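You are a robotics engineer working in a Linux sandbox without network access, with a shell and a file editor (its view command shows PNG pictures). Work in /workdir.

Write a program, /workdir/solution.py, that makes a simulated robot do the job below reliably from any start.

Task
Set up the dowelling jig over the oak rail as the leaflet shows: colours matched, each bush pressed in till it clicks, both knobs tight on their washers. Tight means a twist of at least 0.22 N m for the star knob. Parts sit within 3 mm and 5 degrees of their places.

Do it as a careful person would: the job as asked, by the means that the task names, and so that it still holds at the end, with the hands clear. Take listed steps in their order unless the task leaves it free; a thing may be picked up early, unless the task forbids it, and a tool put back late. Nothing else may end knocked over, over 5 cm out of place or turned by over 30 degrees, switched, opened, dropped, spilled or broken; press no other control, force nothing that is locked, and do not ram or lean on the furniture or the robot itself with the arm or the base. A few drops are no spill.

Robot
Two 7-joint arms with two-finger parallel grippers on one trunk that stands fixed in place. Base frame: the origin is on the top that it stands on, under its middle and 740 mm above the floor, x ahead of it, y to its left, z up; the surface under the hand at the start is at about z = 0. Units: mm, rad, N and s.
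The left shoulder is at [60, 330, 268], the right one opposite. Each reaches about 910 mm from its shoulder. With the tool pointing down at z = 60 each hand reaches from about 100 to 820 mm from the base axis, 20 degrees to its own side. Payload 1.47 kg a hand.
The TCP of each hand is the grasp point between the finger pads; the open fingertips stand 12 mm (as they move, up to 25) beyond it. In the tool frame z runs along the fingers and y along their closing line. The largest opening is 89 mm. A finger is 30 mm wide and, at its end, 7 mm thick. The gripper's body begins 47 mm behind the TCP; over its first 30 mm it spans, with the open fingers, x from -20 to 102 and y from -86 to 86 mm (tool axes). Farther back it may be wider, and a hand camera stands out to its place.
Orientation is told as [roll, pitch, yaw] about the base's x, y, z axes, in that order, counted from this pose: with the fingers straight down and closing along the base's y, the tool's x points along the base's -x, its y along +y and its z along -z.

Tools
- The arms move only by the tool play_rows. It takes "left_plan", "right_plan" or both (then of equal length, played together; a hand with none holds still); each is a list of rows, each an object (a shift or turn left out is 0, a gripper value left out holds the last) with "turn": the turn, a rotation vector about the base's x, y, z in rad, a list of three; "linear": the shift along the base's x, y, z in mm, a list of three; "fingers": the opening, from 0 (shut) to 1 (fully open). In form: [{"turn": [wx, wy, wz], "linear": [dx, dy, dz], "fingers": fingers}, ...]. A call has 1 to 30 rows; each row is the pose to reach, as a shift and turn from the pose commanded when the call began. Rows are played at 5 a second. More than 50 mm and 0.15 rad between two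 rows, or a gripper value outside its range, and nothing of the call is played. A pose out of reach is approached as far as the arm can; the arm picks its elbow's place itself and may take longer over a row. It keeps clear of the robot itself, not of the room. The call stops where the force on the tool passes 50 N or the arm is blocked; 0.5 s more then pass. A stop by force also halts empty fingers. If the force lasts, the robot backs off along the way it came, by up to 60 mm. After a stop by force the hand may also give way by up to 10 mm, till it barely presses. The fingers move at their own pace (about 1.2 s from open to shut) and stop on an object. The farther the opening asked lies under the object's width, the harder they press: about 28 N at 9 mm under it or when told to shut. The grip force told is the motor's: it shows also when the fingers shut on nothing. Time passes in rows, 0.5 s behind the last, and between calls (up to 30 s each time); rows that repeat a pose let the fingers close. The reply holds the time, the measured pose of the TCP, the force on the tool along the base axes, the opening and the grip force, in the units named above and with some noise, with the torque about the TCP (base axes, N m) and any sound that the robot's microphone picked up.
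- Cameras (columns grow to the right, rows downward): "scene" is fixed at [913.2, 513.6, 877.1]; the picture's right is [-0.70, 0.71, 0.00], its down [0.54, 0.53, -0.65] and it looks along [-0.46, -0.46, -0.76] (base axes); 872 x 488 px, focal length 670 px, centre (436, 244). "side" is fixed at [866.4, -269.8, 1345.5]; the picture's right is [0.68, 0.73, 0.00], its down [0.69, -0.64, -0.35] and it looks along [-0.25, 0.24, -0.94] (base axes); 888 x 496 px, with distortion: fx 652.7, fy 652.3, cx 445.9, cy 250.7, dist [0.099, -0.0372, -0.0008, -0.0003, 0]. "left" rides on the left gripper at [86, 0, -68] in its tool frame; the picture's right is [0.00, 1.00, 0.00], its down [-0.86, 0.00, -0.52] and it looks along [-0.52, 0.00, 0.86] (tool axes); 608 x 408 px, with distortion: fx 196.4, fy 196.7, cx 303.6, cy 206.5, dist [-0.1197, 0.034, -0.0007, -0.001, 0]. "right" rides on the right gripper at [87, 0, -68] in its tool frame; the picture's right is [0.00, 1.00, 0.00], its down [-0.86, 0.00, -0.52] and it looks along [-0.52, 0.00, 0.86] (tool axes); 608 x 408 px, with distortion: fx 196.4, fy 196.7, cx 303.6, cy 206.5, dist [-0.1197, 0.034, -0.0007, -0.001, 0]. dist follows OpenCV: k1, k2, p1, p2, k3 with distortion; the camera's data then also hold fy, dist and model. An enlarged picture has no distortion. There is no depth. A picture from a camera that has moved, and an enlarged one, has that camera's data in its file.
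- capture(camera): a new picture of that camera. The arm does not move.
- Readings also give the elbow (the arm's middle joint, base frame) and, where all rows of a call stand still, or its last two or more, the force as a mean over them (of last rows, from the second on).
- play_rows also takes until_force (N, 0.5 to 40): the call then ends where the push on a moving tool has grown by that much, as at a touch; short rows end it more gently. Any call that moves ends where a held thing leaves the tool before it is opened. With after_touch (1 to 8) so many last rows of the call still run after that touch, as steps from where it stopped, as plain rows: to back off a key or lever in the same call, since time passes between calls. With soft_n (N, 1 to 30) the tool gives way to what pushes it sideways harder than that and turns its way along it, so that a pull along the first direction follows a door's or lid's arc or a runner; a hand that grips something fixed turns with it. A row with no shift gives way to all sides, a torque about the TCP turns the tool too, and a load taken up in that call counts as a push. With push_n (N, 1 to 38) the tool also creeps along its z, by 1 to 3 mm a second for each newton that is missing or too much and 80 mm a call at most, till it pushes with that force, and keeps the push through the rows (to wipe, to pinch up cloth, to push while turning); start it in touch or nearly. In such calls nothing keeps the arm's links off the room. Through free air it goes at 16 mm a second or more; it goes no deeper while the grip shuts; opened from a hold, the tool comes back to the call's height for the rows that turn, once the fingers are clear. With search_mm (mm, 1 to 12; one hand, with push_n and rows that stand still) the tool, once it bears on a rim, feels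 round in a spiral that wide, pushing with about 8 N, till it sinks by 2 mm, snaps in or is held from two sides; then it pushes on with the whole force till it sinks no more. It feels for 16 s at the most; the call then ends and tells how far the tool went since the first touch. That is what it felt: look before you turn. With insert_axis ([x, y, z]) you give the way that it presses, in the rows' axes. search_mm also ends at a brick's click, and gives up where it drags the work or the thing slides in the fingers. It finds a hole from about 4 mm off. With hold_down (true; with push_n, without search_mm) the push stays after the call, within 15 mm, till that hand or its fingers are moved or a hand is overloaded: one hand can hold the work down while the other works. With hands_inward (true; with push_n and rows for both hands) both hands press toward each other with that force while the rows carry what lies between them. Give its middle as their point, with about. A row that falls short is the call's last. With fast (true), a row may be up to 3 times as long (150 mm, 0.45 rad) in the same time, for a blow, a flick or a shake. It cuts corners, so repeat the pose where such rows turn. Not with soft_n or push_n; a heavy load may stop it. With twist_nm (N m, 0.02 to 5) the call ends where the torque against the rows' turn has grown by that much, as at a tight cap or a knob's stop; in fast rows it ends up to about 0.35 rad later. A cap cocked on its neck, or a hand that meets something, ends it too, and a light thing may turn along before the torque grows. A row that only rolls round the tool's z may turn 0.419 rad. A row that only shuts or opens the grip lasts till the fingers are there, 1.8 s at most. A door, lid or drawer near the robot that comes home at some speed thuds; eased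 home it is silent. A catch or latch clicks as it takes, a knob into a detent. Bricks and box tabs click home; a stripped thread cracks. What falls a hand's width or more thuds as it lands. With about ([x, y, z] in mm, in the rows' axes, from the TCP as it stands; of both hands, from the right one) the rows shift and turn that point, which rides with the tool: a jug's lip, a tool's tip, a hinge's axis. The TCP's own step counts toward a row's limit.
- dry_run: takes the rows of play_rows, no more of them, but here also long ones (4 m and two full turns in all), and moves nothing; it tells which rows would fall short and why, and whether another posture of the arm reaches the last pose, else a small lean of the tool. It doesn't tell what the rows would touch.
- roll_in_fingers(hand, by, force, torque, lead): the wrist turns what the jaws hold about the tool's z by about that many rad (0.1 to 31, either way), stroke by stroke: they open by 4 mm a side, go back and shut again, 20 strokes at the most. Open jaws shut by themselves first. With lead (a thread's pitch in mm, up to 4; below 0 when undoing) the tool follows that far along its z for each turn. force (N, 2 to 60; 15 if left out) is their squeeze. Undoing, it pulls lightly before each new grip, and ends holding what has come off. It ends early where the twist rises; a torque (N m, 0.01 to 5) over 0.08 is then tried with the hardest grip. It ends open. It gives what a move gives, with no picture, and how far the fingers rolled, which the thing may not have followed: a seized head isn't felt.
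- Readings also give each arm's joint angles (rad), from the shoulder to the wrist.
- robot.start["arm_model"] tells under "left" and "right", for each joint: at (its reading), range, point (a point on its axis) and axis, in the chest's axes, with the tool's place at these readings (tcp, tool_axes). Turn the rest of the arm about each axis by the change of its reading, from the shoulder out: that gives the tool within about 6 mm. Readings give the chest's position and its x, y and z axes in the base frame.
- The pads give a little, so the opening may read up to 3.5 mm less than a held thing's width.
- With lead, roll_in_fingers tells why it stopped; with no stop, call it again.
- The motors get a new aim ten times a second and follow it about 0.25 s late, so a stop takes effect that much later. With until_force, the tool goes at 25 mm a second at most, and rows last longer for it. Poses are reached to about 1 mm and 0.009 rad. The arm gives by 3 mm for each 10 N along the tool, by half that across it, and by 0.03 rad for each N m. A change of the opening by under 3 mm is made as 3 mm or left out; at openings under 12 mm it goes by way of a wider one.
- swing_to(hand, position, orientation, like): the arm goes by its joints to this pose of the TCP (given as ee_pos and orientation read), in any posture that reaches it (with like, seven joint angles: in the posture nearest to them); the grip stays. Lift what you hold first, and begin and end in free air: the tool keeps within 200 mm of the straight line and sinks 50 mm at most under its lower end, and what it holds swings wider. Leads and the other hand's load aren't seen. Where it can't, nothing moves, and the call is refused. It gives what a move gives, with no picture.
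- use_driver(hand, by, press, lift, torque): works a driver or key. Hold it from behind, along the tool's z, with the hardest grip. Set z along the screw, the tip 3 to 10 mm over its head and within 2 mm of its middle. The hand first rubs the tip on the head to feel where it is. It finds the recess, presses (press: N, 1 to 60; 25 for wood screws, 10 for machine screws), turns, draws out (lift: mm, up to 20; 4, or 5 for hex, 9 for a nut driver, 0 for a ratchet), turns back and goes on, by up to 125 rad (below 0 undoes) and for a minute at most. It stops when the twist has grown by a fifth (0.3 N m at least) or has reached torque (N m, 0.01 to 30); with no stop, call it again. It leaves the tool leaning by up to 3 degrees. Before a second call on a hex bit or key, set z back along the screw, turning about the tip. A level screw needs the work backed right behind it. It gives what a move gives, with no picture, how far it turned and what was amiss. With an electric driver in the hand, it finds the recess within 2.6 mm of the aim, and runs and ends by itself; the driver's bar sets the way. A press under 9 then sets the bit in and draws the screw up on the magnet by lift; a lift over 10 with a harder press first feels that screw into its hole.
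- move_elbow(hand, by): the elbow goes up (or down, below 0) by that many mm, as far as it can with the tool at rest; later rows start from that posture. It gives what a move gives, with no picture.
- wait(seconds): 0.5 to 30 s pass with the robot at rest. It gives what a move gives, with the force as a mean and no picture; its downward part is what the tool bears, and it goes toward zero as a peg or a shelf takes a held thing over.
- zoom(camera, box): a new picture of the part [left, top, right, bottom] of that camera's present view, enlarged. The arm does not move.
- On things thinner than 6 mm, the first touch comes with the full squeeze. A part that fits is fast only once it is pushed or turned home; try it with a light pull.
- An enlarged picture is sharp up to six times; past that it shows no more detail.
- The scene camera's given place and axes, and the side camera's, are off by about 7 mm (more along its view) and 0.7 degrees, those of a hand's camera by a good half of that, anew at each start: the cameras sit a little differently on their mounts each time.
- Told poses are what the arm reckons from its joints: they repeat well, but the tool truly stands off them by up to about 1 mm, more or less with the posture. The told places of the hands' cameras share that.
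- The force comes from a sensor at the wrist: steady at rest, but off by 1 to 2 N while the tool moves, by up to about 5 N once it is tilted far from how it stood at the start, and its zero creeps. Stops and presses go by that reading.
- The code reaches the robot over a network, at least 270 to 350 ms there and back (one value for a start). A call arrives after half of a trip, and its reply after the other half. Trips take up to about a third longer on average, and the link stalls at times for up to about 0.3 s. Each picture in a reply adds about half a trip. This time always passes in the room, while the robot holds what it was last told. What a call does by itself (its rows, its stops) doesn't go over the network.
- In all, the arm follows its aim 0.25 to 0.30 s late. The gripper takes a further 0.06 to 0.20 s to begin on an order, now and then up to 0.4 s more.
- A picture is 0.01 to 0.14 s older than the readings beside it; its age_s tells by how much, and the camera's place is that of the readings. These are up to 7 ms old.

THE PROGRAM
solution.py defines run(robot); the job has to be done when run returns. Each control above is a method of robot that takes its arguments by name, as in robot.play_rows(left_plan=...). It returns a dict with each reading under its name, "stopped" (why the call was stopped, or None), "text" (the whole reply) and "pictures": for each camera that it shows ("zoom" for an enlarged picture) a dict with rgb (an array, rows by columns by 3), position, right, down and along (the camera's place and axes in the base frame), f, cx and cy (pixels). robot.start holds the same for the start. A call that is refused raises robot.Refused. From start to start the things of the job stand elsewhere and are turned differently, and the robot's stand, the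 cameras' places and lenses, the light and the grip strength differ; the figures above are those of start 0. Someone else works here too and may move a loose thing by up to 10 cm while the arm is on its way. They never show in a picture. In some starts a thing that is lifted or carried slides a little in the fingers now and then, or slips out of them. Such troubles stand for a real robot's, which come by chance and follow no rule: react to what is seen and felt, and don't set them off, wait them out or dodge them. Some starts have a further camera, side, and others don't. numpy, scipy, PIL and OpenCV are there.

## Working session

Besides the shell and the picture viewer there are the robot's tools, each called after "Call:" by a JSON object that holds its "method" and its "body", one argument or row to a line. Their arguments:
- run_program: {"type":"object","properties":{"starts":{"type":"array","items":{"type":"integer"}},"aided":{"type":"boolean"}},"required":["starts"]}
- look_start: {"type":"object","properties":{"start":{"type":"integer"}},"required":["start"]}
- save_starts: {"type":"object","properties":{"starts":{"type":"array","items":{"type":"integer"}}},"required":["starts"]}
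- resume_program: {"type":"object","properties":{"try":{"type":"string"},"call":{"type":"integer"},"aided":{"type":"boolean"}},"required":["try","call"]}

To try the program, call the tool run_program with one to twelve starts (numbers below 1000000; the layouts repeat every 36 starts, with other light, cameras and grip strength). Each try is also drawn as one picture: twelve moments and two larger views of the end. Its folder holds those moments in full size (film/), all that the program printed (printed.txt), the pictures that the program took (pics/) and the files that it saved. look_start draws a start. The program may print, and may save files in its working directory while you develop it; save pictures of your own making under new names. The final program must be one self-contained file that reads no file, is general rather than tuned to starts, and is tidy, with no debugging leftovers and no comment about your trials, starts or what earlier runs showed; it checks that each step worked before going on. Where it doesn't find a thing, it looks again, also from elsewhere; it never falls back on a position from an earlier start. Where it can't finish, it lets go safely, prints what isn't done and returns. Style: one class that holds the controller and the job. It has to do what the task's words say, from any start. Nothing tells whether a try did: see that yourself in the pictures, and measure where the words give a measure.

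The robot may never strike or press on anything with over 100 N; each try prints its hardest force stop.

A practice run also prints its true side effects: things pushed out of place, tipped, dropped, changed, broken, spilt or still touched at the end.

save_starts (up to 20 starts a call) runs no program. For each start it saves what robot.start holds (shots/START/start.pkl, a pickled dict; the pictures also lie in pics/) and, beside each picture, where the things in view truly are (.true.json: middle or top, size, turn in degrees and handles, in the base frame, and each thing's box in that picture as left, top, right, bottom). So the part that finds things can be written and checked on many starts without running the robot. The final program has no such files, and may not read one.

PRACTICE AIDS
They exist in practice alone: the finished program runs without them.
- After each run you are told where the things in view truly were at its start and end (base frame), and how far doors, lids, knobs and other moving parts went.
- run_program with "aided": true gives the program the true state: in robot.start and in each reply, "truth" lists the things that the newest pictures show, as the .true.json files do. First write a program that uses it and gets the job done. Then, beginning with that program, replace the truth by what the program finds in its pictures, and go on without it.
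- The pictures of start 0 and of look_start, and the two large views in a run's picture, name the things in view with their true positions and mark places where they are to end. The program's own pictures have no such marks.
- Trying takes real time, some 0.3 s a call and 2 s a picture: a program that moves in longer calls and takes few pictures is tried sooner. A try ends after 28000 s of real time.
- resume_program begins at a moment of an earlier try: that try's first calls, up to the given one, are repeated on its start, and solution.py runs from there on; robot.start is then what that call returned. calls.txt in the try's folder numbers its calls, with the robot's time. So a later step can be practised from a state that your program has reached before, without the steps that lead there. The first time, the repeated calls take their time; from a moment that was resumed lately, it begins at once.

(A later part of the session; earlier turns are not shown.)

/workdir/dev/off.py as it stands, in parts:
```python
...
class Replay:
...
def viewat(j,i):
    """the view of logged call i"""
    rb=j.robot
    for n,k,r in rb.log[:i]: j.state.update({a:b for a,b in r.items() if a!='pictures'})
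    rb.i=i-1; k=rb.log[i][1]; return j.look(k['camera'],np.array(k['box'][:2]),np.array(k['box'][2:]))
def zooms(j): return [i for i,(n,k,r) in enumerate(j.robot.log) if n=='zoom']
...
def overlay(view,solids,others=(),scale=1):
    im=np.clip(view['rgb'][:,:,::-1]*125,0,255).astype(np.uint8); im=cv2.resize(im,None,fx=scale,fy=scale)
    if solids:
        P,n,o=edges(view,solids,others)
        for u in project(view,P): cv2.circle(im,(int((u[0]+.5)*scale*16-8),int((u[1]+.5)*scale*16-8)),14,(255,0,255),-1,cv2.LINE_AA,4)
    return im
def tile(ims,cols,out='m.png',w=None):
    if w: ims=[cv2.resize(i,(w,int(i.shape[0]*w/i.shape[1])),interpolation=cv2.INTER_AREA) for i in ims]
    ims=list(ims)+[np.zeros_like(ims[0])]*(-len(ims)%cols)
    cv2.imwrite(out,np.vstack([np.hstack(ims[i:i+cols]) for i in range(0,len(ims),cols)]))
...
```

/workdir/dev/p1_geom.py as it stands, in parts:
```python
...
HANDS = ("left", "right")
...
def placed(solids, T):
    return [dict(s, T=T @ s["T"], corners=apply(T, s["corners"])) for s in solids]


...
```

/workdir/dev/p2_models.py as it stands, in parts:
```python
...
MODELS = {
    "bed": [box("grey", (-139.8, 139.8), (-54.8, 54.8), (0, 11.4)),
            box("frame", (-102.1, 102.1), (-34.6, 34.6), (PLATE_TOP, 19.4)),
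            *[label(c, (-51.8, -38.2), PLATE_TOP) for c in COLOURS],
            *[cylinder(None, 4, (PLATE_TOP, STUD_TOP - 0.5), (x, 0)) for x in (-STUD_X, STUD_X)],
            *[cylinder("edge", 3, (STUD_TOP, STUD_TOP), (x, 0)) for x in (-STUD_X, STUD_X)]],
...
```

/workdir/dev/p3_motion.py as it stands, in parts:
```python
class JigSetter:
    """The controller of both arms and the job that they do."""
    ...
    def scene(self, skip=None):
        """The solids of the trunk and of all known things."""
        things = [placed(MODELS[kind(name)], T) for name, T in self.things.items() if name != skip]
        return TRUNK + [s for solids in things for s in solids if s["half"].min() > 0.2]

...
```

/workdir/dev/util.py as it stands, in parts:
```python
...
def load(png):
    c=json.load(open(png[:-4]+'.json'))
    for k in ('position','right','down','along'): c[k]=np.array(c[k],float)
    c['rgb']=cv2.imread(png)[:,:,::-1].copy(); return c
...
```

```bash
cd /workdir && cat dev/p4_seeing.py dev/p5_planning.py
```

```text
    # -------------------------------------------------------------- seeing

    @staticmethod
    def optics(picture):
        axes = Rotation.from_matrix(np.c_[picture["right"], picture["down"], picture["along"]]).as_matrix()
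        return dict(told=pose(picture["position"], axes), dist=picture.get("dist"),
                    f=np.array([picture["f"], picture.get("fy", picture["f"])]),
                    centre=np.array([picture["cx"], picture["cy"]]) - 0.5)

    def read_lens(self, hand):
        """A hand camera's optics, its place on the tool, and the gains that give the bench its colour."""
        pictures = self.state.get("pictures", {})
        picture = pictures.get(hand) or self.call("capture", camera=hand)["pictures"][hand]
        rgb = picture["rgb"].reshape(-1, 3).astype(np.float32)
        green = (rgb[:, 1] > 1.12 * rgb[:, 0]) & (rgb[:, 1] > 1.05 * rgb[:, 2]) & (rgb[:, 1] > 40)
        lens = self.optics(picture)
        return dict(lens, on_tool=inverse(self.tool(hand)) @ lens["told"], size=picture["rgb"].shape[1::-1],
                    gain=np.float32([0.77, 1, 0.885]) / np.median(rgb[green] if green.any() else rgb, 0))

    def look(self, hand, low, high):
        """An enlarged picture of a box of the camera's view, with all that is needed to measure in it."""
        size = np.array(self.lens[hand]["size"])
        half = np.clip(((np.array(high) - low) / size).max(), 0.17, 1) * size / 2
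        middle = np.clip((np.array(high) + low) / 2, half, size - half)
        box = np.r_[middle - half, middle + half].round().astype(int).tolist()
        picture = self.call("zoom", camera=hand, box=box)["pictures"]["zoom"]
        view, other = self.optics(picture), HANDS[hand == "left"]
        own = [s for s in placed(hand_model(self.opening(hand)), self.tool(hand)) if not s.get("lens")]
        return dict(view, T=view["told"] @ self.mount[hand], hand=hand, tool=self.tool(hand),
                    rgb=cv2.GaussianBlur(picture["rgb"] * self.lens[hand]["gain"], (0, 0), 0.7),
                    doubt=0.3 if hand in self.calibrated else 2.0, own=own,
                    robot=self.columns() + self.robot_solids(other, self.joints(other), self.opening(other)))

    def close_up(self, hand, corners, pad):
        """A picture of what lies between the corners and up to `pad` mm round them."""
        lens = self.lens[hand]
        eye = self.tool(hand) @ lens["on_tool"] @ self.mount[hand]
        uv = project(dict(lens, T=eye), corners)
        pad *= lens["f"] / max((corners.mean(0) - eye[:3, 3]) @ eye[:3, 2], 20)
        return self.look(hand, np.clip(uv.min(0) - pad, 0, lens["size"]), np.clip(uv.max(0) + pad, 0, lens["size"]))

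    def overview(self, attempt):
        """Pictures of the whole bench from high above, from other places at each attempt."""
        views = []
        for hand in HANDS:
            self.rise(hand, TALLEST + 70)
        for hand, side in zip(HANDS, (1, -1)):
            for x, y in ((280, 220), (560, 360), (680, 90)):
                spot = np.array([x + 50 * (attempt % 2), side * (y + 70 * ((attempt + 1) % 3 - 1)), 400])
                targets = np.array([pose(spot - back * X, turn(yaw * Z) @ turn(0.15 * Y) @ DOWN)
                                    for back in (0, 50) for yaw in (0, 0.3, -0.3)])
                Q, cost = self.postures(hand, targets, self.obstacles(hand), FULL_OPENING)
                best = np.argmin(cost + np.arange(len(cost)))
                if np.isfinite(cost[best]):
                    self.travel(hand, Q[best], targets[best])
                    size = np.array(self.lens[hand]["size"])
                    views += [self.look(hand, size * (u, v), size * (u + 0.5, v + 0.5))
                              for u in (0.03, 0.47) for v in (0, 0.35)]
        return views

    def vantages(self, point, far, count, hands=HANDS):
        """Take a hand's camera to places from which it sees a point from different sides; yields the hand."""
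        tours = []
        for hand in hands:
            eye = self.lens[hand]["on_tool"] @ self.mount[hand]
            choices = list(itertools.product(np.arange(12) * np.pi / 6, (-0.4, -0.1, 0.2, 0.8), (1, 1.45)))
            turns = [turn(yaw * Z) @ turn(tilt * Y) @ DOWN for yaw, tilt, _ in choices]
            ranges = far * np.array(choices)[:, 2]
            targets = np.array([pose(point - R @ apply(eye, d * unit(Z - 0.12 * Y)), R) for R, d in zip(turns, ranges)])
            obstacles = self.obstacles(hand)
            cost = self.postures(hand, targets, obstacles, self.opening(hand))[1] + 2.5 * ranges / far
            sights = unit((targets @ eye)[:, :3, 3] - point)
            cost += 3 * ramp(np.arccos(sights[:, 2]), 0.55, 1.1) + 9 * (targets[:, 2, 3] < 105)
            for s in obstacles + self.columns():
                if s["corners"][:, 2].max() > 90:
                    cost[trace(s, point, sights, 12) < ranges] += 6
            chosen, total = [], 0.0 if hand == self.active else 1.5
            for _ in range(count):
                best = cost.argmin()
                chosen, total = chosen + [targets[best]], total + cost[best]
                cost += 5 * ramp(np.arccos(np.clip(sights @ sights[best], -1, 1)), 0.75, 0.1)
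            tours.append((total, hand, chosen))
        total, hand, chosen = min(tours, key=lambda tour: tour[0])
        if not np.isfinite(total):
            raise RuntimeError("no camera can get a close look")
        for target in chosen:
            Q, cost = self.postures(hand, target[None], self.obstacles(hand), self.opening(hand))
            if np.isfinite(cost[0]):
                self.travel(hand, Q[0], target)
                yield hand

    def calibrate(self, hand):
        """Find how the camera really sits on the hand, from its views of the fingers and of the bed."""
        bed, shots = self.things["bed"], []
        self.set_fingers(hand, 40)
        for _ in self.vantages(apply(bed, PLATE_TOP * Z), 290, 3, [hand]):
            fingers = placed(hand_model(self.opening(hand))[:8], self.tool(hand))
            shots.append((self.close_up(hand, corners_of([s for s in fingers if s["paint"]]), 8), fingers))
            shots.append((self.close_up(hand, corners_of(MODELS["bed"], bed), 20), None))
        prior, gone = np.diag(1 / np.square([12, 12, 0.4, 0.001, 0.001, 0.05] + [3.5] * 3 + [0.006] * 3)), np.zeros(12)
        for reach in (7, 6, 5, 4, 3, 2.2, 1.5, 1, 0.7, 0.5, 0.4, 0.4):
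            normal, pull = prior.copy(), -prior @ gone
            for view, fingers in shots:
                view.update(T=view["told"] @ self.mount[hand], doubt=0.2 if fingers else 0.6)
                R, eye, solids = view["T"][:3, :3], view["T"][:3, 3], fingers or placed(MODELS["bed"], bed)
                others = [] if fingers else in_line(view, solids, view["own"] + view["robot"] + self.scene("bed"))
                J, misfit = equations(view, solids, others, reach * (0.7 if fingers else 1), eye)
                of_bed = np.c_[J[:, :3], J[:, 3:] + np.cross(eye - bed[:3, 3], J[:, :3])] * (fingers is None)
                J = np.c_[of_bed, -J[:, :3] @ R, -J[:, 3:] @ R]
                normal, pull = normal + J.T @ J, pull + J.T @ misfit
            step = np.linalg.solve(normal, pull)
            bed, gone = pose(bed[:3, 3] + step[:3], turn(step[3:6]) @ bed[:3, :3]), gone + step
            self.mount[hand] = self.mount[hand] @ pose(step[6:9], turn(step[9:]))
        self.calibrated.add(hand)
        self.move_bed(bed)

    def move_bed(self, T):
        """Take a new pose of the bed, and with it of all that is on it."""
        for name in self.done:
            self.things[name] = T @ inverse(self.things["bed"]) @ self.things[name]
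        self.things["bed"] = T

    # ------------------------------------------------------------- finding

    def paint_maps(self, views):
        """A function that gives the bench's map of a paint, less what the known things account for."""
        leaflet = placed(MODELS["leaflet"][:1], self.things["leaflet"]) if "leaflet" in self.things else []
        for view in views:
            view["T"] = view["told"] @ self.mount[view["hand"]]
            view["sight"] = sight_map(view, view["own"] + view["robot"] + TRUNK + leaflet)

        def maps(paint, height):
            image = paint_map(views, paint, height)
            for name, T in self.things.items():
                for s in placed(MODELS[kind(name)], T):
                    if name == "leaflet" or s["paint"] in (paint, *RIVALS.get(paint, ())):
                        blank(image, s, 4 + 0.4 * abs(s["corners"][:, 2].max() - height) * (name != "leaflet"))
            return image

        return maps

    def map_bench(self, views):
        """Where the bench top is bare, and how far it extends."""
        self.bare = (self.paint_maps(views)("green", 0) > 0.5).astype(np.uint8)
        _, labels, stats, _ = cv2.connectedComponentsWithStats(
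            cv2.morphologyEx(self.bare, cv2.MORPH_OPEN, np.ones((5, 5))))
        top = np.isin(labels, 1 + np.flatnonzero(stats[1:, cv2.CC_STAT_AREA] > 1500)).astype(np.uint8)
        if not top.any():
            raise RuntimeError("the bench top isn't seen")
        self.bench = cv2.fillConvexPoly(top, cv2.convexHull(cv2.findNonZero(top)), 1)
        for s in TRUNK + self.columns():
            blank(self.bench, s, 16)

    def find_large(self, name, views):
        """Find one of the large things in the overview; tells whether it is there."""
        model, loose = MODELS[name], name in ("rail", "bar")
        self.things.pop(name, None)
        heights = {"rail": [16], "bar": [6, 22]}.get(name, [0])
        seen = sightings(model, heights, self.paint_maps(views), self.bench, 3)
        starts = [T for score, T in seen if score > max(0.3, 0.8 * seen[0][0])]
        if name == "board":
            starts = [T @ pose(R=turn(k * np.pi / 2 * Z)) for T in starts[:1] for k in range(4)]
        spread = (12, 12, 6, 0.2, 0.2, 0.1) if loose else (12, 12, 0.5, 0.001, 0.001, 0.1)
        fits = [fit(model, T, views, self.scene(), spread, WIDE[:-2]) for T in starts]
        T, score = max(fits, key=lambda f: f[1], default=(None, 0))
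        if score > 0.25:
            self.things[name] = T
        return name in self.things

    def find_round(self, spots):
        """Look at (kinds, point) spots from close by, and tell which part is there and how it lies."""
        found = []
        while spots:
            near = [np.linalg.norm(p - spots[0][1]) < 150 for _, p in spots]
            group, spots = [s for s, n in zip(spots, near) if n], [s for s, n in zip(spots, near) if not n]
            shots = [[self.close_up(hand, p[None], 38) for _, p in group]
                     for hand in self.vantages(np.mean([p for _, p in group], 0), 260, 2)]
            for (kinds, p), pair in zip(group, zip(*shots)):
                fits = [(*fit_round(MODELS[k], p, pair, self.scene()), k) for k in kinds]
                found.append(max(fits, key=lambda f: f[1]))
        for T, score, k in sorted(found, key=lambda f: -f[1]):
            free = [name for name in PARTS if kind(name) == k and name not in self.things]
            taken = [self.things[name][:3, 3] for name in self.things if is_round(name)]
            if free and score > 0.45 and all(np.linalg.norm(p - T[:3, 3]) > 9 for p in taken):
                self.things[free[0]] = T

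    def spot_round(self, views, extra):
        """Where the overview shows something like the round parts that are still missing."""
        missing, spots = [kind(name) for name in PARTS if name not in self.things], []
        for kinds in (["red"], ["blue"], ["yellow", "washer"], ["knob"]):
            wanted = sum(k in kinds for k in missing)
            if wanted:
                seen = sightings(MODELS[kinds[-1]], (4, 16, 28), self.paint_maps(views), self.bench, wanted + extra)
                spots += [(kinds, T[:3, 3]) for _, T in seen]
        return spots

    def survey(self):
        """Find everything anew, but for the parts that are in their places."""
        self.surveys += 1
        views = self.overview(self.surveys - 1)
        on_bed = {name: inverse(self.things["bed"]) @ self.things[name] for name in self.done}
        before, self.things = self.things, {}
        self.map_bench(views)
        if not (self.find_large("leaflet", views) and self.find_large("bed", views)):
            self.things = before
            raise RuntimeError("the bed or the leaflet isn't found")
        self.things.update({name: self.things["bed"] @ T for name, T in on_bed.items()})
        for hand in sorted(set(HANDS) - self.calibrated, key=lambda hand: hand != self.active):
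            self.calibrate(hand)
        for view in views:
            view["doubt"] = 0.8
        for name in ("leaflet", "board", "rail", "bar", "tray"):
            if name not in self.done and not self.find_large(name, views) and name == "leaflet":
                raise RuntimeError("the leaflet isn't found")
        self.find_round(self.spot_round(views, 0))
        self.find_round(self.spot_round(views, 2) + [([kind(name)], T[:3, 3]) for name, T in before.items()
                                                     if is_round(name) and name not in self.things])

    def examine(self, name):
        """Measure a part anew from two sides, near where it should be; forget it if it isn't there."""
        guess, model = self.things[name], MODELS[kind(name)]
        if is_round(name):
            views = [self.close_up(hand, guess[None, :3, 3], 42) for hand in self.vantages(guess[:3, 3], 220, 2)]
            T, score = fit_round(model, guess[:3, 3], views, self.scene(name))
        else:
            views = [self.close_up(hand, corners_of(model, guess), 25) for hand in self.vantages(guess[:3, 3], 270, 2)]
            T, score = fit(model, guess, views, self.scene(name), (8, 8, 5, 0.15, 0.15, 0.1), WIDE)
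        self.things[name] = T
        if score < 0.45:
            raise RuntimeError(f"the {name} isn't where it was")

    def glance(self, hand, name, spread):
        """Measure a thing in one picture from where the hand is; returns its pose and how well it shows."""
        T, model = self.things[name], MODELS[kind(name)]
        view = self.close_up(hand, corners_of(model, T), 14)
        load = placed(MODELS[kind(self.held[0])], self.tool(hand) @ self.held[1]) if self.held else []
        return fit(model, T, [view], self.scene(name) + load, spread, NARROW)

    def measure_held(self, hand):
        """Find how the part really sits between the fingers."""
        (name, expected), tool = self.held, self.tool(hand)
        model = MODELS[kind(name)]
        view = self.close_up(hand, corners_of(model, tool @ expected), 12)
        spread = (5, 0.25, 5, 0.03, 0.2, 0.03)
        T, score = fit(model, tool @ expected, [view], self.scene(), spread, NARROW, tool[:3, :3])
        if score < 0.7:
            starts = [tool @ pose(shift) @ pose(expected[:3, 3], turn(lean * Y) @ expected[:3, :3])
                      for shift in (-7 * X, 7 * X, 6 * Z) for lean in ((-0.4, 0, 0.4) if is_round(name) else (0,))]
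            fits = [fit(model, start, [view], self.scene(), spread, WIDE, tool[:3, :3]) for start in starts]
            T, score = max(fits + [(T, score + 0.03)], key=lambda f: f[1])
        if score < 0.35:
            raise RuntimeError(f"the {name} isn't seen in the fingers")
        self.held = name, inverse(tool) @ T

    # ------------------------------------------------------------ planning

    def homes(self, name, bed=None):
        """The poses in which a part is let go over its place."""
        T = (self.things["bed"] if bed is None else bed) @ shifted(home(name), LET_GO[kind(name)] * Z)
        return spun(T, 24 if is_round(name) else SYMMETRY[name])

    def resting_places(self, name, tilt):
        """Poses in which a part can be put down on the bare bench, standing (tilt 0) or lying."""
        free, model = self.bare * self.bench, MODELS[kind(name)]
        for s in self.scene(name):
            blank(free, s, 2)
        room = CELL * cv2.distanceTransform(np.pad(free, 1), cv2.DIST_L2, 5)[1:-1, 1:-1]
        awkward = [np.abs(np.linalg.norm(GRID - self.arms[hand]["points"][0][:2], axis=-1) - 470) / 150
                   for hand in HANDS]
        tight = np.where(room > 40, 3 * ramp(room, 130, 40) + 2 * ramp(GRID[..., 0], 260, 60), np.inf)
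        spots = []
        for cost in (np.maximum(*awkward), *awkward) * 3:
            cell = np.unravel_index(np.argmin(cost + tight), cost.shape)
            if np.isfinite(tight[cell]):
                spots.append(GRID[cell])
                tight[np.linalg.norm(GRID - GRID[cell], axis=-1) < 70] = np.inf
        spins = (0, np.pi, -np.pi / 6, 5 * np.pi / 6)[:(4 if kind(name) == "knob" else 2) if tilt else 1]
        poses = []
        for yaw, spin in itertools.product(np.arange(12) * np.pi / 6, spins):
            T = pose(R=turn(yaw * Z) @ turn(tilt * Y) @ turn(spin * Z))
            for spot in spots:
                place = shifted(T, (*spot, -lowest(model, T)))
                ends = apply(place, np.linspace(-1, 1, 9)[:, None] * model[0]["half"][0] * X)
                if sample(room, (ends[None, :, 1::-1] - GRID[0, 0, ::-1]) / CELL).min() > 32:
                    poses.append(place)
        return np.array(poses).reshape(-1, 4, 4)

    def hand_cost(self, name, tools, openings, give=0.0):
        """How tight and how tilted the hand is at each pose; infinite where it can't come straight down to it."""
        tilt = np.arccos(np.clip(-tools[:, 2, 2], -1, 1))
        room, scene = np.where(tilt < STEEPEST + 0.1 * give, 20.0, -99), self.scene(name)
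        for opening, lift in [(o, 0) for o in openings] + [(max(openings), 12), (max(openings), 30)]:
            points, margins = hand_points(round(opening), True)
            for chunk in np.array_split(np.flatnonzero(room >= -give), len(tools) // 40 + 1):
                if len(chunk):
                    at = points @ tools[chunk, :3, :3].transpose(0, 2, 1) + tools[chunk, None, :3, 3] + lift * Z
                    room[chunk] = np.minimum(room[chunk], clearance(at, margins, scene))
        return np.where(room >= -give, 1.2 * tilt ** 2 + 0.6 * ramp(room, 5, -2), np.inf)

    def arm_cost(self, hand, name, tools, cost, opening, load=None):
        """Add the cost of an arm's posture over each tool pose; returns the postures and the sums."""
        Q, total = np.zeros((len(tools), 7)), np.full(len(tools), np.inf)
        near = np.linalg.norm(tools[:, :3, 3] - self.arms[hand]["points"][0], axis=1) < 950
        index = np.flatnonzero(np.isfinite(cost) & near)
        if len(index):
            hovers = np.array([shifted(tool, HOVER * Z) for tool in tools[index]])
            Q[index], extra = self.postures(hand, hovers, self.obstacles(hand, name), opening, load, tools[index])
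            total[index] = cost[index] + extra
        return Q, total

    def transfers(self, name, start, goals, final):
        """Ways to carry a part from a pose to one of the goals in one grip, the best first."""
        part, options, found = kind(name), [], 0
        if not is_round(name) or part == "knob":
            starts = spun(start, SYMMETRY[part])
        else:
            starts = spun(start @ pose(R=turn(heading(start[2, :2]) * Z)), 24)
        if part == "washer":
            starts = np.vstack([starts, starts @ pose(R=turn(np.pi * X))])
        for cost, lean, width, holds in grips(part):
            if found == 4 or (final and lean > LEAN_AT_HOME[part]):
                continue
            failures = 0
            for (hold_cost, grip), gap in itertools.product(holds, (13, 7)):
                picks, places = starts @ grip, goals @ grip
                if failures == 2 or max(picks[:, 2, 2].min(), places[:, 2, 2].min()) > -np.cos(STEEPEST):
                    break
                at_pick = self.hand_cost(name, picks, (width, width + gap))
                if not np.isfinite(at_pick).any():
                    continue
                at_place = self.hand_cost(name, places, (width, width + 7))
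                if not np.isfinite(at_place).any():
                    continue
                count, load = len(options), (name, inverse(grip))
                for hand in HANDS:
                    Q, taking = self.arm_cost(hand, name, picks, at_pick, width + gap, load)
                    i = taking.argmin()
                    if np.isfinite(taking[i]) and (not final or self.can_finish(hand, name)):
                        putting = self.arm_cost(hand, name, places, at_place, width, load)[1]
                        total = cost + hold_cost + 0.5 * (gap < 10) + taking[i] + putting + 0.4 * (hand != self.active)
                        options += [dict(cost=total[k], hand=hand, part=starts[i], grip=grip, posture=Q[i], width=width,
                                         gap=gap, goal=goals[k], final=final) for k in np.flatnonzero(np.isfinite(total))]
                if len(options) > count:
                    found += 1
                    break
                failures += 1
        return sorted(options, key=lambda option: option["cost"])

    def next_move(self, name, start, stops):
        """The first move that takes a part home by way of so many stops on the bench, or None."""
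        if stops == 0:
            return next(iter(self.transfers(name, start, self.homes(name), True)), None)
        for tilt in (0, np.pi / 2) if is_round(name) and (stops > 1 or name in COLOURS) else (0,):
            goals, tried = self.resting_places(name, tilt), []
            for option in self.transfers(name, start, goals, False) if len(goals) else []:
                spot = option["goal"][:2, 3]
                if sum(np.linalg.norm(spot - other) < 1 for other in tried) < 1 + bool(tilt) and len(tried) < 8:
                    tried.append(spot)
                    if self.next_move(name, option["goal"], stops - 1):
                        return option
        return None

    def plan(self, name):
        for stops in range(3 if is_round(name) else 2):
            move = self.next_move(name, self.things[name], stops)
            if move:
                return move
        raise RuntimeError(f"no grip on the {name} is found")

    def can_finish(self, hand, name):
        return True
```

```bash
cd /workdir && cat dev/p6_job.py dev/p9_run.py dev/rec.py dev/off.py build.sh; tail -30 runs/009_start15/out.txt | cut -c1-260
```

```text
    # ------------------------------------------------------------ handling

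    def settle(self, hand, target):
        """Slide to a pose and make up for what the arm falls short of it."""
        self.slide(hand, target)
        if np.linalg.norm(self.tool(hand)[:3, 3] - target[:3, 3]) > 0.3:
            self.slide(hand, target)

    def lower(self, hand, target, force):
        """Go down to a pose till something bears the hand up; returns how far above the pose that is."""
        self.slide(hand, target, 5, until_force=force)
        return float(self.tool(hand)[2, 3] - target[2, 3])

    def check_grip(self, hand, width):
        if not -5 < self.opening(hand) - width < 3:
            raise RuntimeError(f"the {self.held[0]} isn't in the fingers")

    def pick(self, name, move):
        """Take a part and lift it; tells whether it still lay where the move was planned for."""
        hand, grip, before = move["hand"], move["grip"], self.things[name]
        self.set_fingers(hand, move["width"] + move["gap"])
        self.travel(hand, move["posture"], shifted(move["part"] @ grip, HOVER * Z))
        T, score = self.glance(hand, name, (4, 4, 1.2, 0.03, 0.03, 0.1))
        if score < 0.5 or np.linalg.norm(T[:3, 3] - before[:3, 3]) > 5:
            return False
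        target = T @ inverse(before) @ move["part"] @ grip
        self.settle(hand, shifted(target, 0.6 * HOVER * Z))
        short = self.lower(hand, target, 6)
        if short > 3.5:
            raise RuntimeError(f"the fingers meet something over the {name}")
        if short > 1:
            self.slide(hand, shifted(self.tool(hand), 0.7 * Z))
        self.set_fingers(hand, 0)
        self.held = name, inverse(self.tool(hand)) @ target @ inverse(grip)
        self.check_grip(hand, move["width"])
        del self.things[name]
        self.slide(hand, shifted(self.tool(hand), HOVER * Z), 8)
        self.check_grip(hand, move["width"])
        self.measure_held(hand)
        return True

    def carry(self, hand, goals, width):
        """Bring the held part over the handiest of the goals and return that one, or None."""
        name, grip = self.held[0], inverse(self.held[1])
        tools = goals @ grip
        Q, cost = self.arm_cost(hand, name, tools, self.hand_cost(name, tools, (width, width + 7), 3), width, self.held)
        if not np.isfinite(cost).any():
            return None
        self.travel(hand, Q[cost.argmin()], shifted(tools[cost.argmin()], HOVER * Z))
        self.check_grip(hand, width)
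        self.measure_held(hand)
        return goals[cost.argmin()]

    def release(self, hand, width):
        name, T = self.held[0], self.tool(hand) @ self.held[1]
        self.set_fingers(hand, width + 7)
        self.things[name], self.held = T, None
        self.slide(hand, shifted(self.tool(hand), HOVER * Z), 10)

    def put_down(self, hand, goal, width):
        """Set the held part down where it is over the goal, till it just rests."""
        target = goal @ inverse(self.held[1])
        self.slide(hand, shifted(target, 14 * Z), until_force=10)
        self.lower(hand, shifted(target, -3 * Z), 3)
        self.release(hand, width)

    def seat(self, hand, name, goal):
        """Where the held part belongs, measured from here, and turned about its axis like the goal."""
        base = "bar" if name in COLOURS else "bed"
        T, score = self.glance(hand, base, (3, 3, 1, 0.004, 0.004, 0.01))
        if score < 0.4 or np.linalg.norm(T[:3, 3] - self.things[base][:3, 3]) > 5:
            raise RuntimeError(f"the {base} isn't where it was")
        seat = (T @ inverse(home(base)) if base == "bar" else T) @ home(name)
        if is_round(name):
            return pose(seat[:3, 3], align(goal[:3, 2], Z) @ goal[:3, :3])
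        return max(spun(seat, SYMMETRY[name]), key=lambda S: S[:3, 0] @ goal[:3, 0])

    def insert(self, hand, goal, width):
        """Put the held part into its place from above."""
        name = self.held[0]
        entry = ENTRY[kind(name)]
        goal = self.seat(hand, name, goal)
        self.slide(hand, shifted(goal, (entry + 15) * Z) @ inverse(self.held[1]), until_force=10)
        self.measure_held(hand)
        goal = self.seat(hand, name, goal)
        target = goal @ inverse(self.held[1])
        self.settle(hand, shifted(target, (entry + 4) * Z))
        short = self.lower(hand, shifted(target, (LET_GO[kind(name)] - 1) * Z), 6) + LET_GO[kind(name)] - 1
        return short

    def press(self, name):
        """Push a bush home with the shut finger tips."""
        top = self.things[name][:3, 3] + 6 * Z
        tools = spun(pose(top + finger_tip(0) * Z, DOWN), 24)
        cost = self.hand_cost(name, tools, (0,))
        options = [(*self.arm_cost(hand, name, tools, cost + (hand != self.active), 0), hand) for hand in HANDS]
        Q, cost, hand = min(options, key=lambda option: option[1].min())
        if not np.isfinite(cost.min()):
            raise RuntimeError(f"no hand gets over the {name} bush")
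        target = tools[cost.argmin()]
        self.set_fingers(hand, 0)
        self.travel(hand, Q[cost.argmin()], shifted(target, HOVER * Z))
        self.settle(hand, shifted(target, 8 * Z))
        self.lower(hand, shifted(target, -12 * Z), 3)
        for force in (8, 8, 8, 8, 8):
            self.slide(hand, shifted(self.tool(hand), -6 * Z), 1, until_force=force)
        self.slide(hand, shifted(target, HOVER * Z))
        self.set_fingers(hand, 40)

    def screw(self, hand):
        for _ in range(4):
            reply = self.call("roll_in_fingers", hand=hand, by=31, force=20, torque=0.35, lead=THREAD_PITCH)
            if reply["stopped"]:
                break

    def install(self, name):
        for _ in range(5):
            move = self.plan(name)
            hand, width = move["hand"], move["width"]
            if not self.pick(name, move):
                self.examine(name)
                continue
            goal = self.carry(hand, self.homes(name) if move["final"] else move["goal"][None], width)
            if goal is None:
                raise RuntimeError("no way to put it")
            if not move["final"]:
                self.put_down(hand, goal, width)
                self.examine(name)
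                continue
            self.insert(hand, goal, width)
            if kind(name) == "knob":
                self.screw(hand)
            self.release(hand, width)
            self.examine(name)
            if name in COLOURS:
                self.press(name)
                self.examine(name)
            self.done.append(name)
            return

    def run(self):
        self.survey()
        for name in PARTS:
            self.install(name)


def run(robot):
    JigSetter(robot).run()


# ---- development recorder ----
import pickle as _pickle, time as _time, traceback as _tb
np.set_printoptions(precision=2, suppress=True, linewidth=200)
_out = open('out.txt', 'w', buffering=1)
_N = {'grey jig bed':'bed','oak rail':'rail','guide bar':'bar','thick washer':'washer','red drill bush':'red','yellow drill bush':'yellow','blue drill bush':'blue','star knob':'knob','dowelling jig leaflet':'leaflet','bush board':'board','guide bar board':'tray'}
_C = {'bed':33,'board':11,'tray':8.5,'leaflet':133,'knob':-8.1,'red':-5.5,'yellow':-5.5,'blue':-5.5}
class _Rec:
    def __init__(self, robot):
        self._r = robot; self.Refused = robot.Refused; self.start = robot.start; self.log = [('start', {}, self._strip(robot.start))]; self.snaps = []; self.truth = []
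    @staticmethod
    def _strip(r):
        r = dict(r); r['pictures'] = {k: {a: b for a, b in p.items() if a != 'rgb'} for k, p in r.get('pictures', {}).items()}
        return r
    def __getattr__(self, name):
        def call(**k):
            try:
                r = getattr(self._r, name)(**k)
            except self.Refused as e:
                self.log.append((name, k, {'refused': str(e)})); self.say('REFUSED', name, e); raise
            self.log.append((name, k, self._strip(r)))
            if r.get('pictures') and r.get('truth'): self.truth = r['truth']
            extra = [l for l in r['text'].splitlines() if not l.startswith(('left_', 'right_', 'chest', 'time_s', 'truth'))]
            h = k.get('hand') or ('left' if 'left_plan' in k else 'right')
            if name != 'zoom' and (r.get('stopped') or name == 'roll_in_fingers' or 'sound' in r['text'] or 'push_n' in k):
                self.say('   .', name, np.array(r[h + '_ee_pos']), 'F', np.array(r[h + '_force']), 'Tz', r[h + '_wrist_torque'][2], 'o', r[h + '_opening'], ' / '.join(extra)[:330])
            if len(self.log) % 25 == 0: self.save()
            return r
        return call
    def say(self, *a):
        t = next((r['time_s'] for n, k, r in self.log[::-1] if 'time_s' in r), 0)
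        print('%d %.0fs' % (len(self.log) - 1, t), *a, file=_out)
    def save(self):
        _pickle.dump(self.log, open('log.pkl', 'wb')); _pickle.dump(self.snaps, open('snaps.pkl', 'wb'))
def _err(rec, name, T):
    c = apply(T, _C.get(kind(name), 0) * Z)
    t = min((t for t in rec.truth if _N.get(t['name']) == kind(name)), key=lambda t: np.linalg.norm(np.array(t['centre']) - c), default=None)
    s = '%s t%.0f' % (T[:3, 3].round(1), np.degrees(angle(T[:3, 2], Z)))
    return s if t is None else s + ' err%s t%.0f' % ((c - t['centre']).round(1), t.get('tilt') or 0)
_last = {}
def _wrap(method):
    inner = getattr(JigSetter, method)
    def outer(self, *a, **k):
        rec, t0, i0 = self.robot, _time.process_time(), len(self.robot.log)
        rec.snaps.append(dict(method=method, i=i0, args=a, things=dict(self.things), held=self.held, done=list(self.done), mount=dict(self.mount), active=self.active, bare=self.bare, bench=self.bench))
        try: r = inner(self, *a, **k)
        except RuntimeError as e:
            if getattr(e, 'told', 0) == 0: rec.say('!!', method, e); e.told = 1
            raise
        if method == 'survey': rec.say('survey', ' '.join('%s(%.0f,%.0f,%.0f t%.0f)' % (n, *T[:3, 3], np.degrees(angle(T[:3, 2], Z))) for n, T in self.things.items()))
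        elif method == 'plan': rec.say('PLAN', a[0], r['hand'], 'home' if r['final'] else (r['goal'][:3, 3].round(), round(np.degrees(angle(r['goal'][:3, 2], Z)))), 'c%.1f' % r['cost'], inverse(r['grip'])[:3, 3].round(1), r['gap'], 'tilts %.0f %.0f' % tuple(np.degrees(np.arcsin((r[n] @ r['grip'])[2, 0])) for n in ('part', 'goal')), 'cpu %.1f' % (_time.process_time() - t0))
        elif method == 'glance': rec.say(' glance', a[1], 's%.2f' % r[1], 'd', r[0][:3, 3] - self.things[a[1]][:3, 3], (turn_vector(r[0][:3, :3] @ self.things[a[1]][:3, :3].T) * 1e3).round())
        elif method == 'measure_held': G, G0 = self.held[1], rec.snaps[-1]['held'][1]; rec.say(' held s%.2f' % _last['score'], G[:3, 3], 'd', G[:3, 3] - G0[:3, 3], (turn_vector(G[:3, :3] @ G0[:3, :3].T) * 1e3).round(), 'o', self.opening(a[0]), 'Fz', self.force(a[0])[2])
        elif method == 'examine': rec.say(' examine', a[0], _err(rec, a[0], self.things[a[0]]), 'rel', (inverse(self.things['bed'] @ home(a[0])) @ self.things[a[0]])[:3, 3].round(1))
        elif method == 'lower': rec.say(' lower %.1f' % r, 'F', self.force(a[0]))
        elif method == 'route':
            if len(r) > 1: rec.say(' route', len(r))
        elif method != 'travel': rec.say(method, *[x for x in a if isinstance(x, str)], '' if r is None else r if np.isscalar(r) else '..')
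        return r
    setattr(JigSetter, method, outer)
for _m in ('survey plan glance measure_held examine lower route travel insert press screw pick install let_go finish').split():
    if hasattr(JigSetter, _m): _wrap(_m)
_fit = fit
def fit(*a, **k):
    r = _fit(*a, **k); _last['score'] = r[1]; return r
_inner_run = run
def run(robot):
    rec = _Rec(robot)
    try:
        _inner_run(rec)
    except Exception:
        rec.say(_tb.format_exc()); print('CRASH', _tb.format_exc().splitlines()[-1])
    finally:
        rec.save(); rec.say('END cpu %.0f' % _time.process_time())
"""offline helpers: load the program's code and a run's pictures"""
import pickle,time,types,sys,glob,json,os
os.chdir('/workdir')
exec(compile(''.join(open(f).read() for f in sorted(glob.glob('dev/p[1-8]*.py'))),'all','exec'))
np.set_printoptions(precision=2,suppress=True,linewidth=170)
def loadrun(d):
    log=pickle.load(open(d+'/log.pkl','rb'))
    files=sorted((f for f in glob.glob(d+'/pics/*.png') if not os.path.basename(f).startswith('000')),key=lambda f:int(os.path.basename(f).split('_')[0]))
    it=iter(files)
    for c,p in log[0][2]['pictures'].items(): p['file']=f'{d}/pics/000_{c}.png'
    for n,k,r in log[1:]:
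        for c,p in r.get('pictures',{}).items(): p['file']=next(it,None)
    return log
def withrgb(r):
    r=dict(r); r['pictures']={c:dict(p,rgb=cv2.imread(p['file'])[:,:,::-1].copy()) for c,p in r.get('pictures',{}).items()}
    return r
class Replay:
    class Refused(Exception): pass
    def __init__(s,d): s.log=loadrun(d); s.start=withrgb(s.log[0][2]); s.i=0
    def __getattr__(s,name):
        def call(**k):
            s.i+=1; n,kk,r=s.log[s.i]
            assert n==name,(s.i,n,name)
            if 'refused' in r: raise s.Refused(r['refused'])
            return withrgb(r)
        return call
def viewat(j,i):
    """the view of logged call i"""
    rb=j.robot
    for n,k,r in rb.log[:i]: j.state.update({a:b for a,b in r.items() if a!='pictures'})
    rb.i=i-1; k=rb.log[i][1]; return j.look(k['camera'],np.array(k['box'][:2]),np.array(k['box'][2:]))
def zooms(j): return [i for i,(n,k,r) in enumerate(j.robot.log) if n=='zoom']
NAMES={'grey jig bed':'bed','oak rail':'rail','guide bar':'bar','thick washer':'washer','red drill bush':'red','yellow drill bush':'yellow','blue drill bush':'blue','star knob':'knob','dowelling jig leaflet':'leaflet','bush board':'board','guide bar board':'tray'}
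def truths(log,upto=None):
    out=[]
    for n,k,r in log[:upto]:
        for t in r.get('truth') or []:
            if t['name'] in NAMES and not any(a==NAMES[t['name']] and np.linalg.norm(np.array(t['centre'])-b['centre'])<8 for a,b in out): out.append((NAMES[t['name']],t))
    return out
def overlay(view,solids,others=(),scale=1):
    im=np.clip(view['rgb'][:,:,::-1]*125,0,255).astype(np.uint8); im=cv2.resize(im,None,fx=scale,fy=scale)
    if solids:
        P,n,o=edges(view,solids,others)
        for u in project(view,P): cv2.circle(im,(int((u[0]+.5)*scale*16-8),int((u[1]+.5)*scale*16-8)),14,(255,0,255),-1,cv2.LINE_AA,4)
    return im
def tile(ims,cols,out='m.png',w=None):
    if w: ims=[cv2.resize(i,(w,int(i.shape[0]*w/i.shape[1])),interpolation=cv2.INTER_AREA) for i in ims]
    ims=list(ims)+[np.zeros_like(ims[0])]*(-len(ims)%cols)
    cv2.imwrite(out,np.vstack([np.hstack(ims[i:i+cols]) for i in range(0,len(ims),cols)]))
CENTRE={'bed':33,'board':11,'tray':8.5,'leaflet':133,'knob':-8.1,'red':-5.5,'yellow':-5.5,'blue':-5.5}
def err(name,T,tr):
    c=apply(T,CENTRE.get(kind(name),0)*Z)
    t=min((t for n,t in tr if n==kind(name)),key=lambda t:np.linalg.norm(np.array(t['centre'])-c),default=None)
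    if t is None: return name+' ?'
    e=c-t['centre']; s='%s %.1f,%.1f,%.1f'%(name,*e)
    if not MODELS[kind(name)][0]['round']: s+=' y%.1f'%wrapped(np.degrees(heading(T[:3,0]))-t['yaw'],180 if name in('rail',) else 360)
    dt=np.degrees(angle(T[:3,2],Z))-(t.get('tilt') or 0)
    if kind(name) in('washer','rail'): dt=wrapped(dt,180)
    return s+(' t%.0f'%dt if abs(dt)>2.5 else '')
#!/bin/bash
# ./build.sh            final program
# ./build.sh dev [x]    with the recorder; x = extra file of methods that override the job's
cd /workdir
cat dev/p[1-8]*.py $2 dev/p9_run.py > solution.py
[ "$1" = dev ] && cat dev/rec.py >> solution.py
python3 -m py_compile solution.py && wc -l solution.py
100 164s pick bar True
102 169s  held s0.74 [ 3.26  0.04 17.38] d [ 2.78 -0.06 -3.08] [10. 35. -7.] o 40.0 Fz -3.1
103 169s  glance bed s0.00 d [ 0.04 -0.26  0.19] [-0.  1.  4.]
103 169s !! insert the bed isn't where it was
103 169s Traceback (most recent call last):
  File "solution.py", line 1533, in run
    _inner_run(rec)
    ~~~~~~~~~~^^^^^
  File "solution.py", line 1462, in run
    JigSetter(robot).run()
    ~~~~~~~~~~~~~~~~~~~~^^
  File "solution.py", line 1458, in run
    self.install(name)
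    ~~~~~~~~~~~~^^^^^^
  File "solution.py", line 1509, in outer
    try: r = inner(self, *a, **k)
             ~~~~~^^^^^^^^^^^^^^^
  File "solution.py", line 1444, in install
    self.insert(hand, goal, width)
    ~~~~~~~~~~~^^^^^^^^^^^^^^^^^^^
  File "solution.py", line 1509, in outer
    try: r = inner(self, *a, **k)
             ~~~~~^^^^^^^^^^^^^^^
  File "solution.py", line 1396, in insert
    goal = self.seat(hand, name, goal)
  File "solution.py", line 1386, in seat
    raise RuntimeError(f"the {base} isn't where it was")
RuntimeError: the bed isn't where it was

103 169s END cpu 18
```

```bash
cd /workdir && cut -c1-300 runs/009_start15/out.txt | head -24; cut -c1-300 runs/009_start20/out.txt | head -24 | tail -18; cat > /tmp/a.py <<'E'
exec(open('/workdir/dev/off.py').read())
ims=[]
for d in ('runs/009_start15','runs/009_start20'):
    j=JigSetter(Replay(d)); sn=pickle.load(open(d+'/snaps.pkl','rb'))
    s=[x for x in sn if x['method']=='glance'][-1]
    j.things,j.held,j.mount,j.calibrated=s['things'],s['held'],s['mount'],set(HANDS)
    z=zooms(j)
    v=viewat(j,z[-2]); ims.append(overlay(v,placed(MODELS['bar'],v['tool']@j.held[1]),v['own']))
    v=viewat(j,z[-1]); ims.append(overlay(v,placed(MODELS['bed'],j.things['bed']),v['own']+j.scene('bed')+placed(MODELS['bar'],v['tool']@j.held[1])))
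tile(ims,2)
E
python3 /tmp/a.py
```

```text
31 46s  route 2
53 81s  route 2
66 104s survey bed(272,172,0 t0) leaflet(542,108,3 t0) board(300,-169,1 t0) rail(256,425,22 t3) bar(335,443,25 t2) tray(301,450,1 t0) washer 1(297,-216,19 t1) yellow(214,-257,26 t10) red(198,-193,17 t1) washer 2(297,-125,20 t0) blue(346,-169,25 t5) knob 1(377,-261,30 t0) knob 2(389,-114,30 t0)
66 104s PLAN rail left home c3.5 [ 0.   0.  25.1] 13 tilts 16 15 cpu 0.8
70 112s  glance rail s0.98 d [-0.11 -0.86 -1.17] [ 19. -15.  -3.]
73 118s  lower 0.4 F [ 0.6 -0.4  0. ]
76 123s  held s0.98 [-0.09  0.09 26.46] d [-0.08 -0.33  0.78] [-24.   3.  -7.] o 45.2 Fz -1.2
76 123s pick rail True
78 126s  held s0.96 [-0.27 -0.07 25.54] d [-0.18 -0.15 -0.92] [-7. -7. -2.] o 45.2 Fz -1.8
79 126s  glance bed s0.55 d [ 0.   -0.11  0.08] [ 1. -2. -2.]
81 131s  held s0.98 [-0.04  0.02 24.94] d [ 0.23  0.09 -0.6 ] [13. -2.  6.] o 45.2 Fz -1.6
82 131s  glance bed s0.91 d [-0.04  0.16  0.23] [ 0. -2. -2.]
85 136s    . play_rows [277.7 174.8  52.8] F [ 0.3  0.2 -1.9] Tz 0.0 o 45.2 left joints allow a turn about the tool's z of: [0.349, -5.76] / stopped in row 3 (left hand): the force on the tool changed by as much as was asked; the commanded pose now lies on the row's line, as far along as the tool go
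85 136s  lower 5.3 F [ 0.3  0.2 -1.9]
85 136s insert left 4.348820958340454
91 148s  examine rail [271.8 172.7  23.6] t1 err[-0.2 -0.3 -0.4] t0 rel [ 0.   0.3 -0.5]
91 148s install rail 
91 148s PLAN bar left home c2.1 [ 0.   0.  19.4] 13 tilts 0 0 cpu 0.5
94 154s  glance bar s0.75 d [-0.28 -0.46 -1.19] [ 7.  3. -0.]
97 160s  lower 0.2 F [ 0.1 -0.7  0.6]
100 164s  held s0.82 [ 0.48  0.1  20.46] d [-0.68  0.15  0.74] [-3. -7.  0.] o 40.0 Fz -3.0
100 164s pick bar True
102 169s  held s0.74 [ 3.26  0.04 17.38] d [ 2.78 -0.06 -3.08] [10. 35. -7.] o 40.0 Fz -3.1
103 169s  glance bed s0.00 d [ 0.04 -0.26  0.19] [-0.  1.  4.]
77 133s  held s0.89 [-0.76  0.57 26.08] d [-0.16  0.22  1.05] [-3. -3. -7.] o 46.4 Fz -1.0
77 133s pick rail True
79 136s  held s0.94 [-0.75  0.44 24.97] d [ 0.01 -0.12 -1.11] [-22.  -3.   5.] o 46.4 Fz -0.7
80 136s  glance bed s0.62 d [-0.09  0.15 -0.62] [ 0.  1. -0.]
82 140s  held s0.94 [-0.93  0.18 24.75] d [-0.18 -0.26 -0.22] [-36.  -2.  10.] o 46.4 Fz -1.0
83 140s  glance bed s0.54 d [-0.02  0.3  -0.44] [ 0.  1. -0.]
86 145s    . play_rows [ 317.7 -168.4   48.3] F [-0.1 -0.1  0.9] Tz 0.0 o 46.4 right joints allow a turn about the tool's z of: [2.618, -3.316] / stopped in row 3 (right hand): the force on the tool changed by as much as was asked; the commanded pose now lies on the row's line, as far along as the t
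86 145s  lower 2.1 F [-0.1 -0.1  0.9]
86 145s insert right 1.103022421177947
92 154s  examine rail [ 310.1 -166.4   23.3] t1 err[-0.9  0.6 -0.7] t0 rel [ 1.2 -0.3 -0.7]
92 154s install rail 
92 154s PLAN bar right home c1.6 [ 0.   0.  19.4] 13 tilts -0 -0 cpu 0.6
95 158s  glance bar s0.68 d [-0.52 -0.36  0.04] [-0.  2.  1.]
98 163s  lower -0.7 F [-0.1  0.1  0.5]
101 168s  held s0.78 [ 0.51 -0.34 19.28] d [ 0.31 -0.25  0.17] [ 1. -3.  1.] o 40.1 Fz -2.8
101 168s pick bar True
101 168s  route 2
104 172s  held s0.75 [ 0.9  -0.72 18.19] d [ 0.39 -0.37 -1.09] [-3. 18. -5.] o 40.1 Fz -2.7
```

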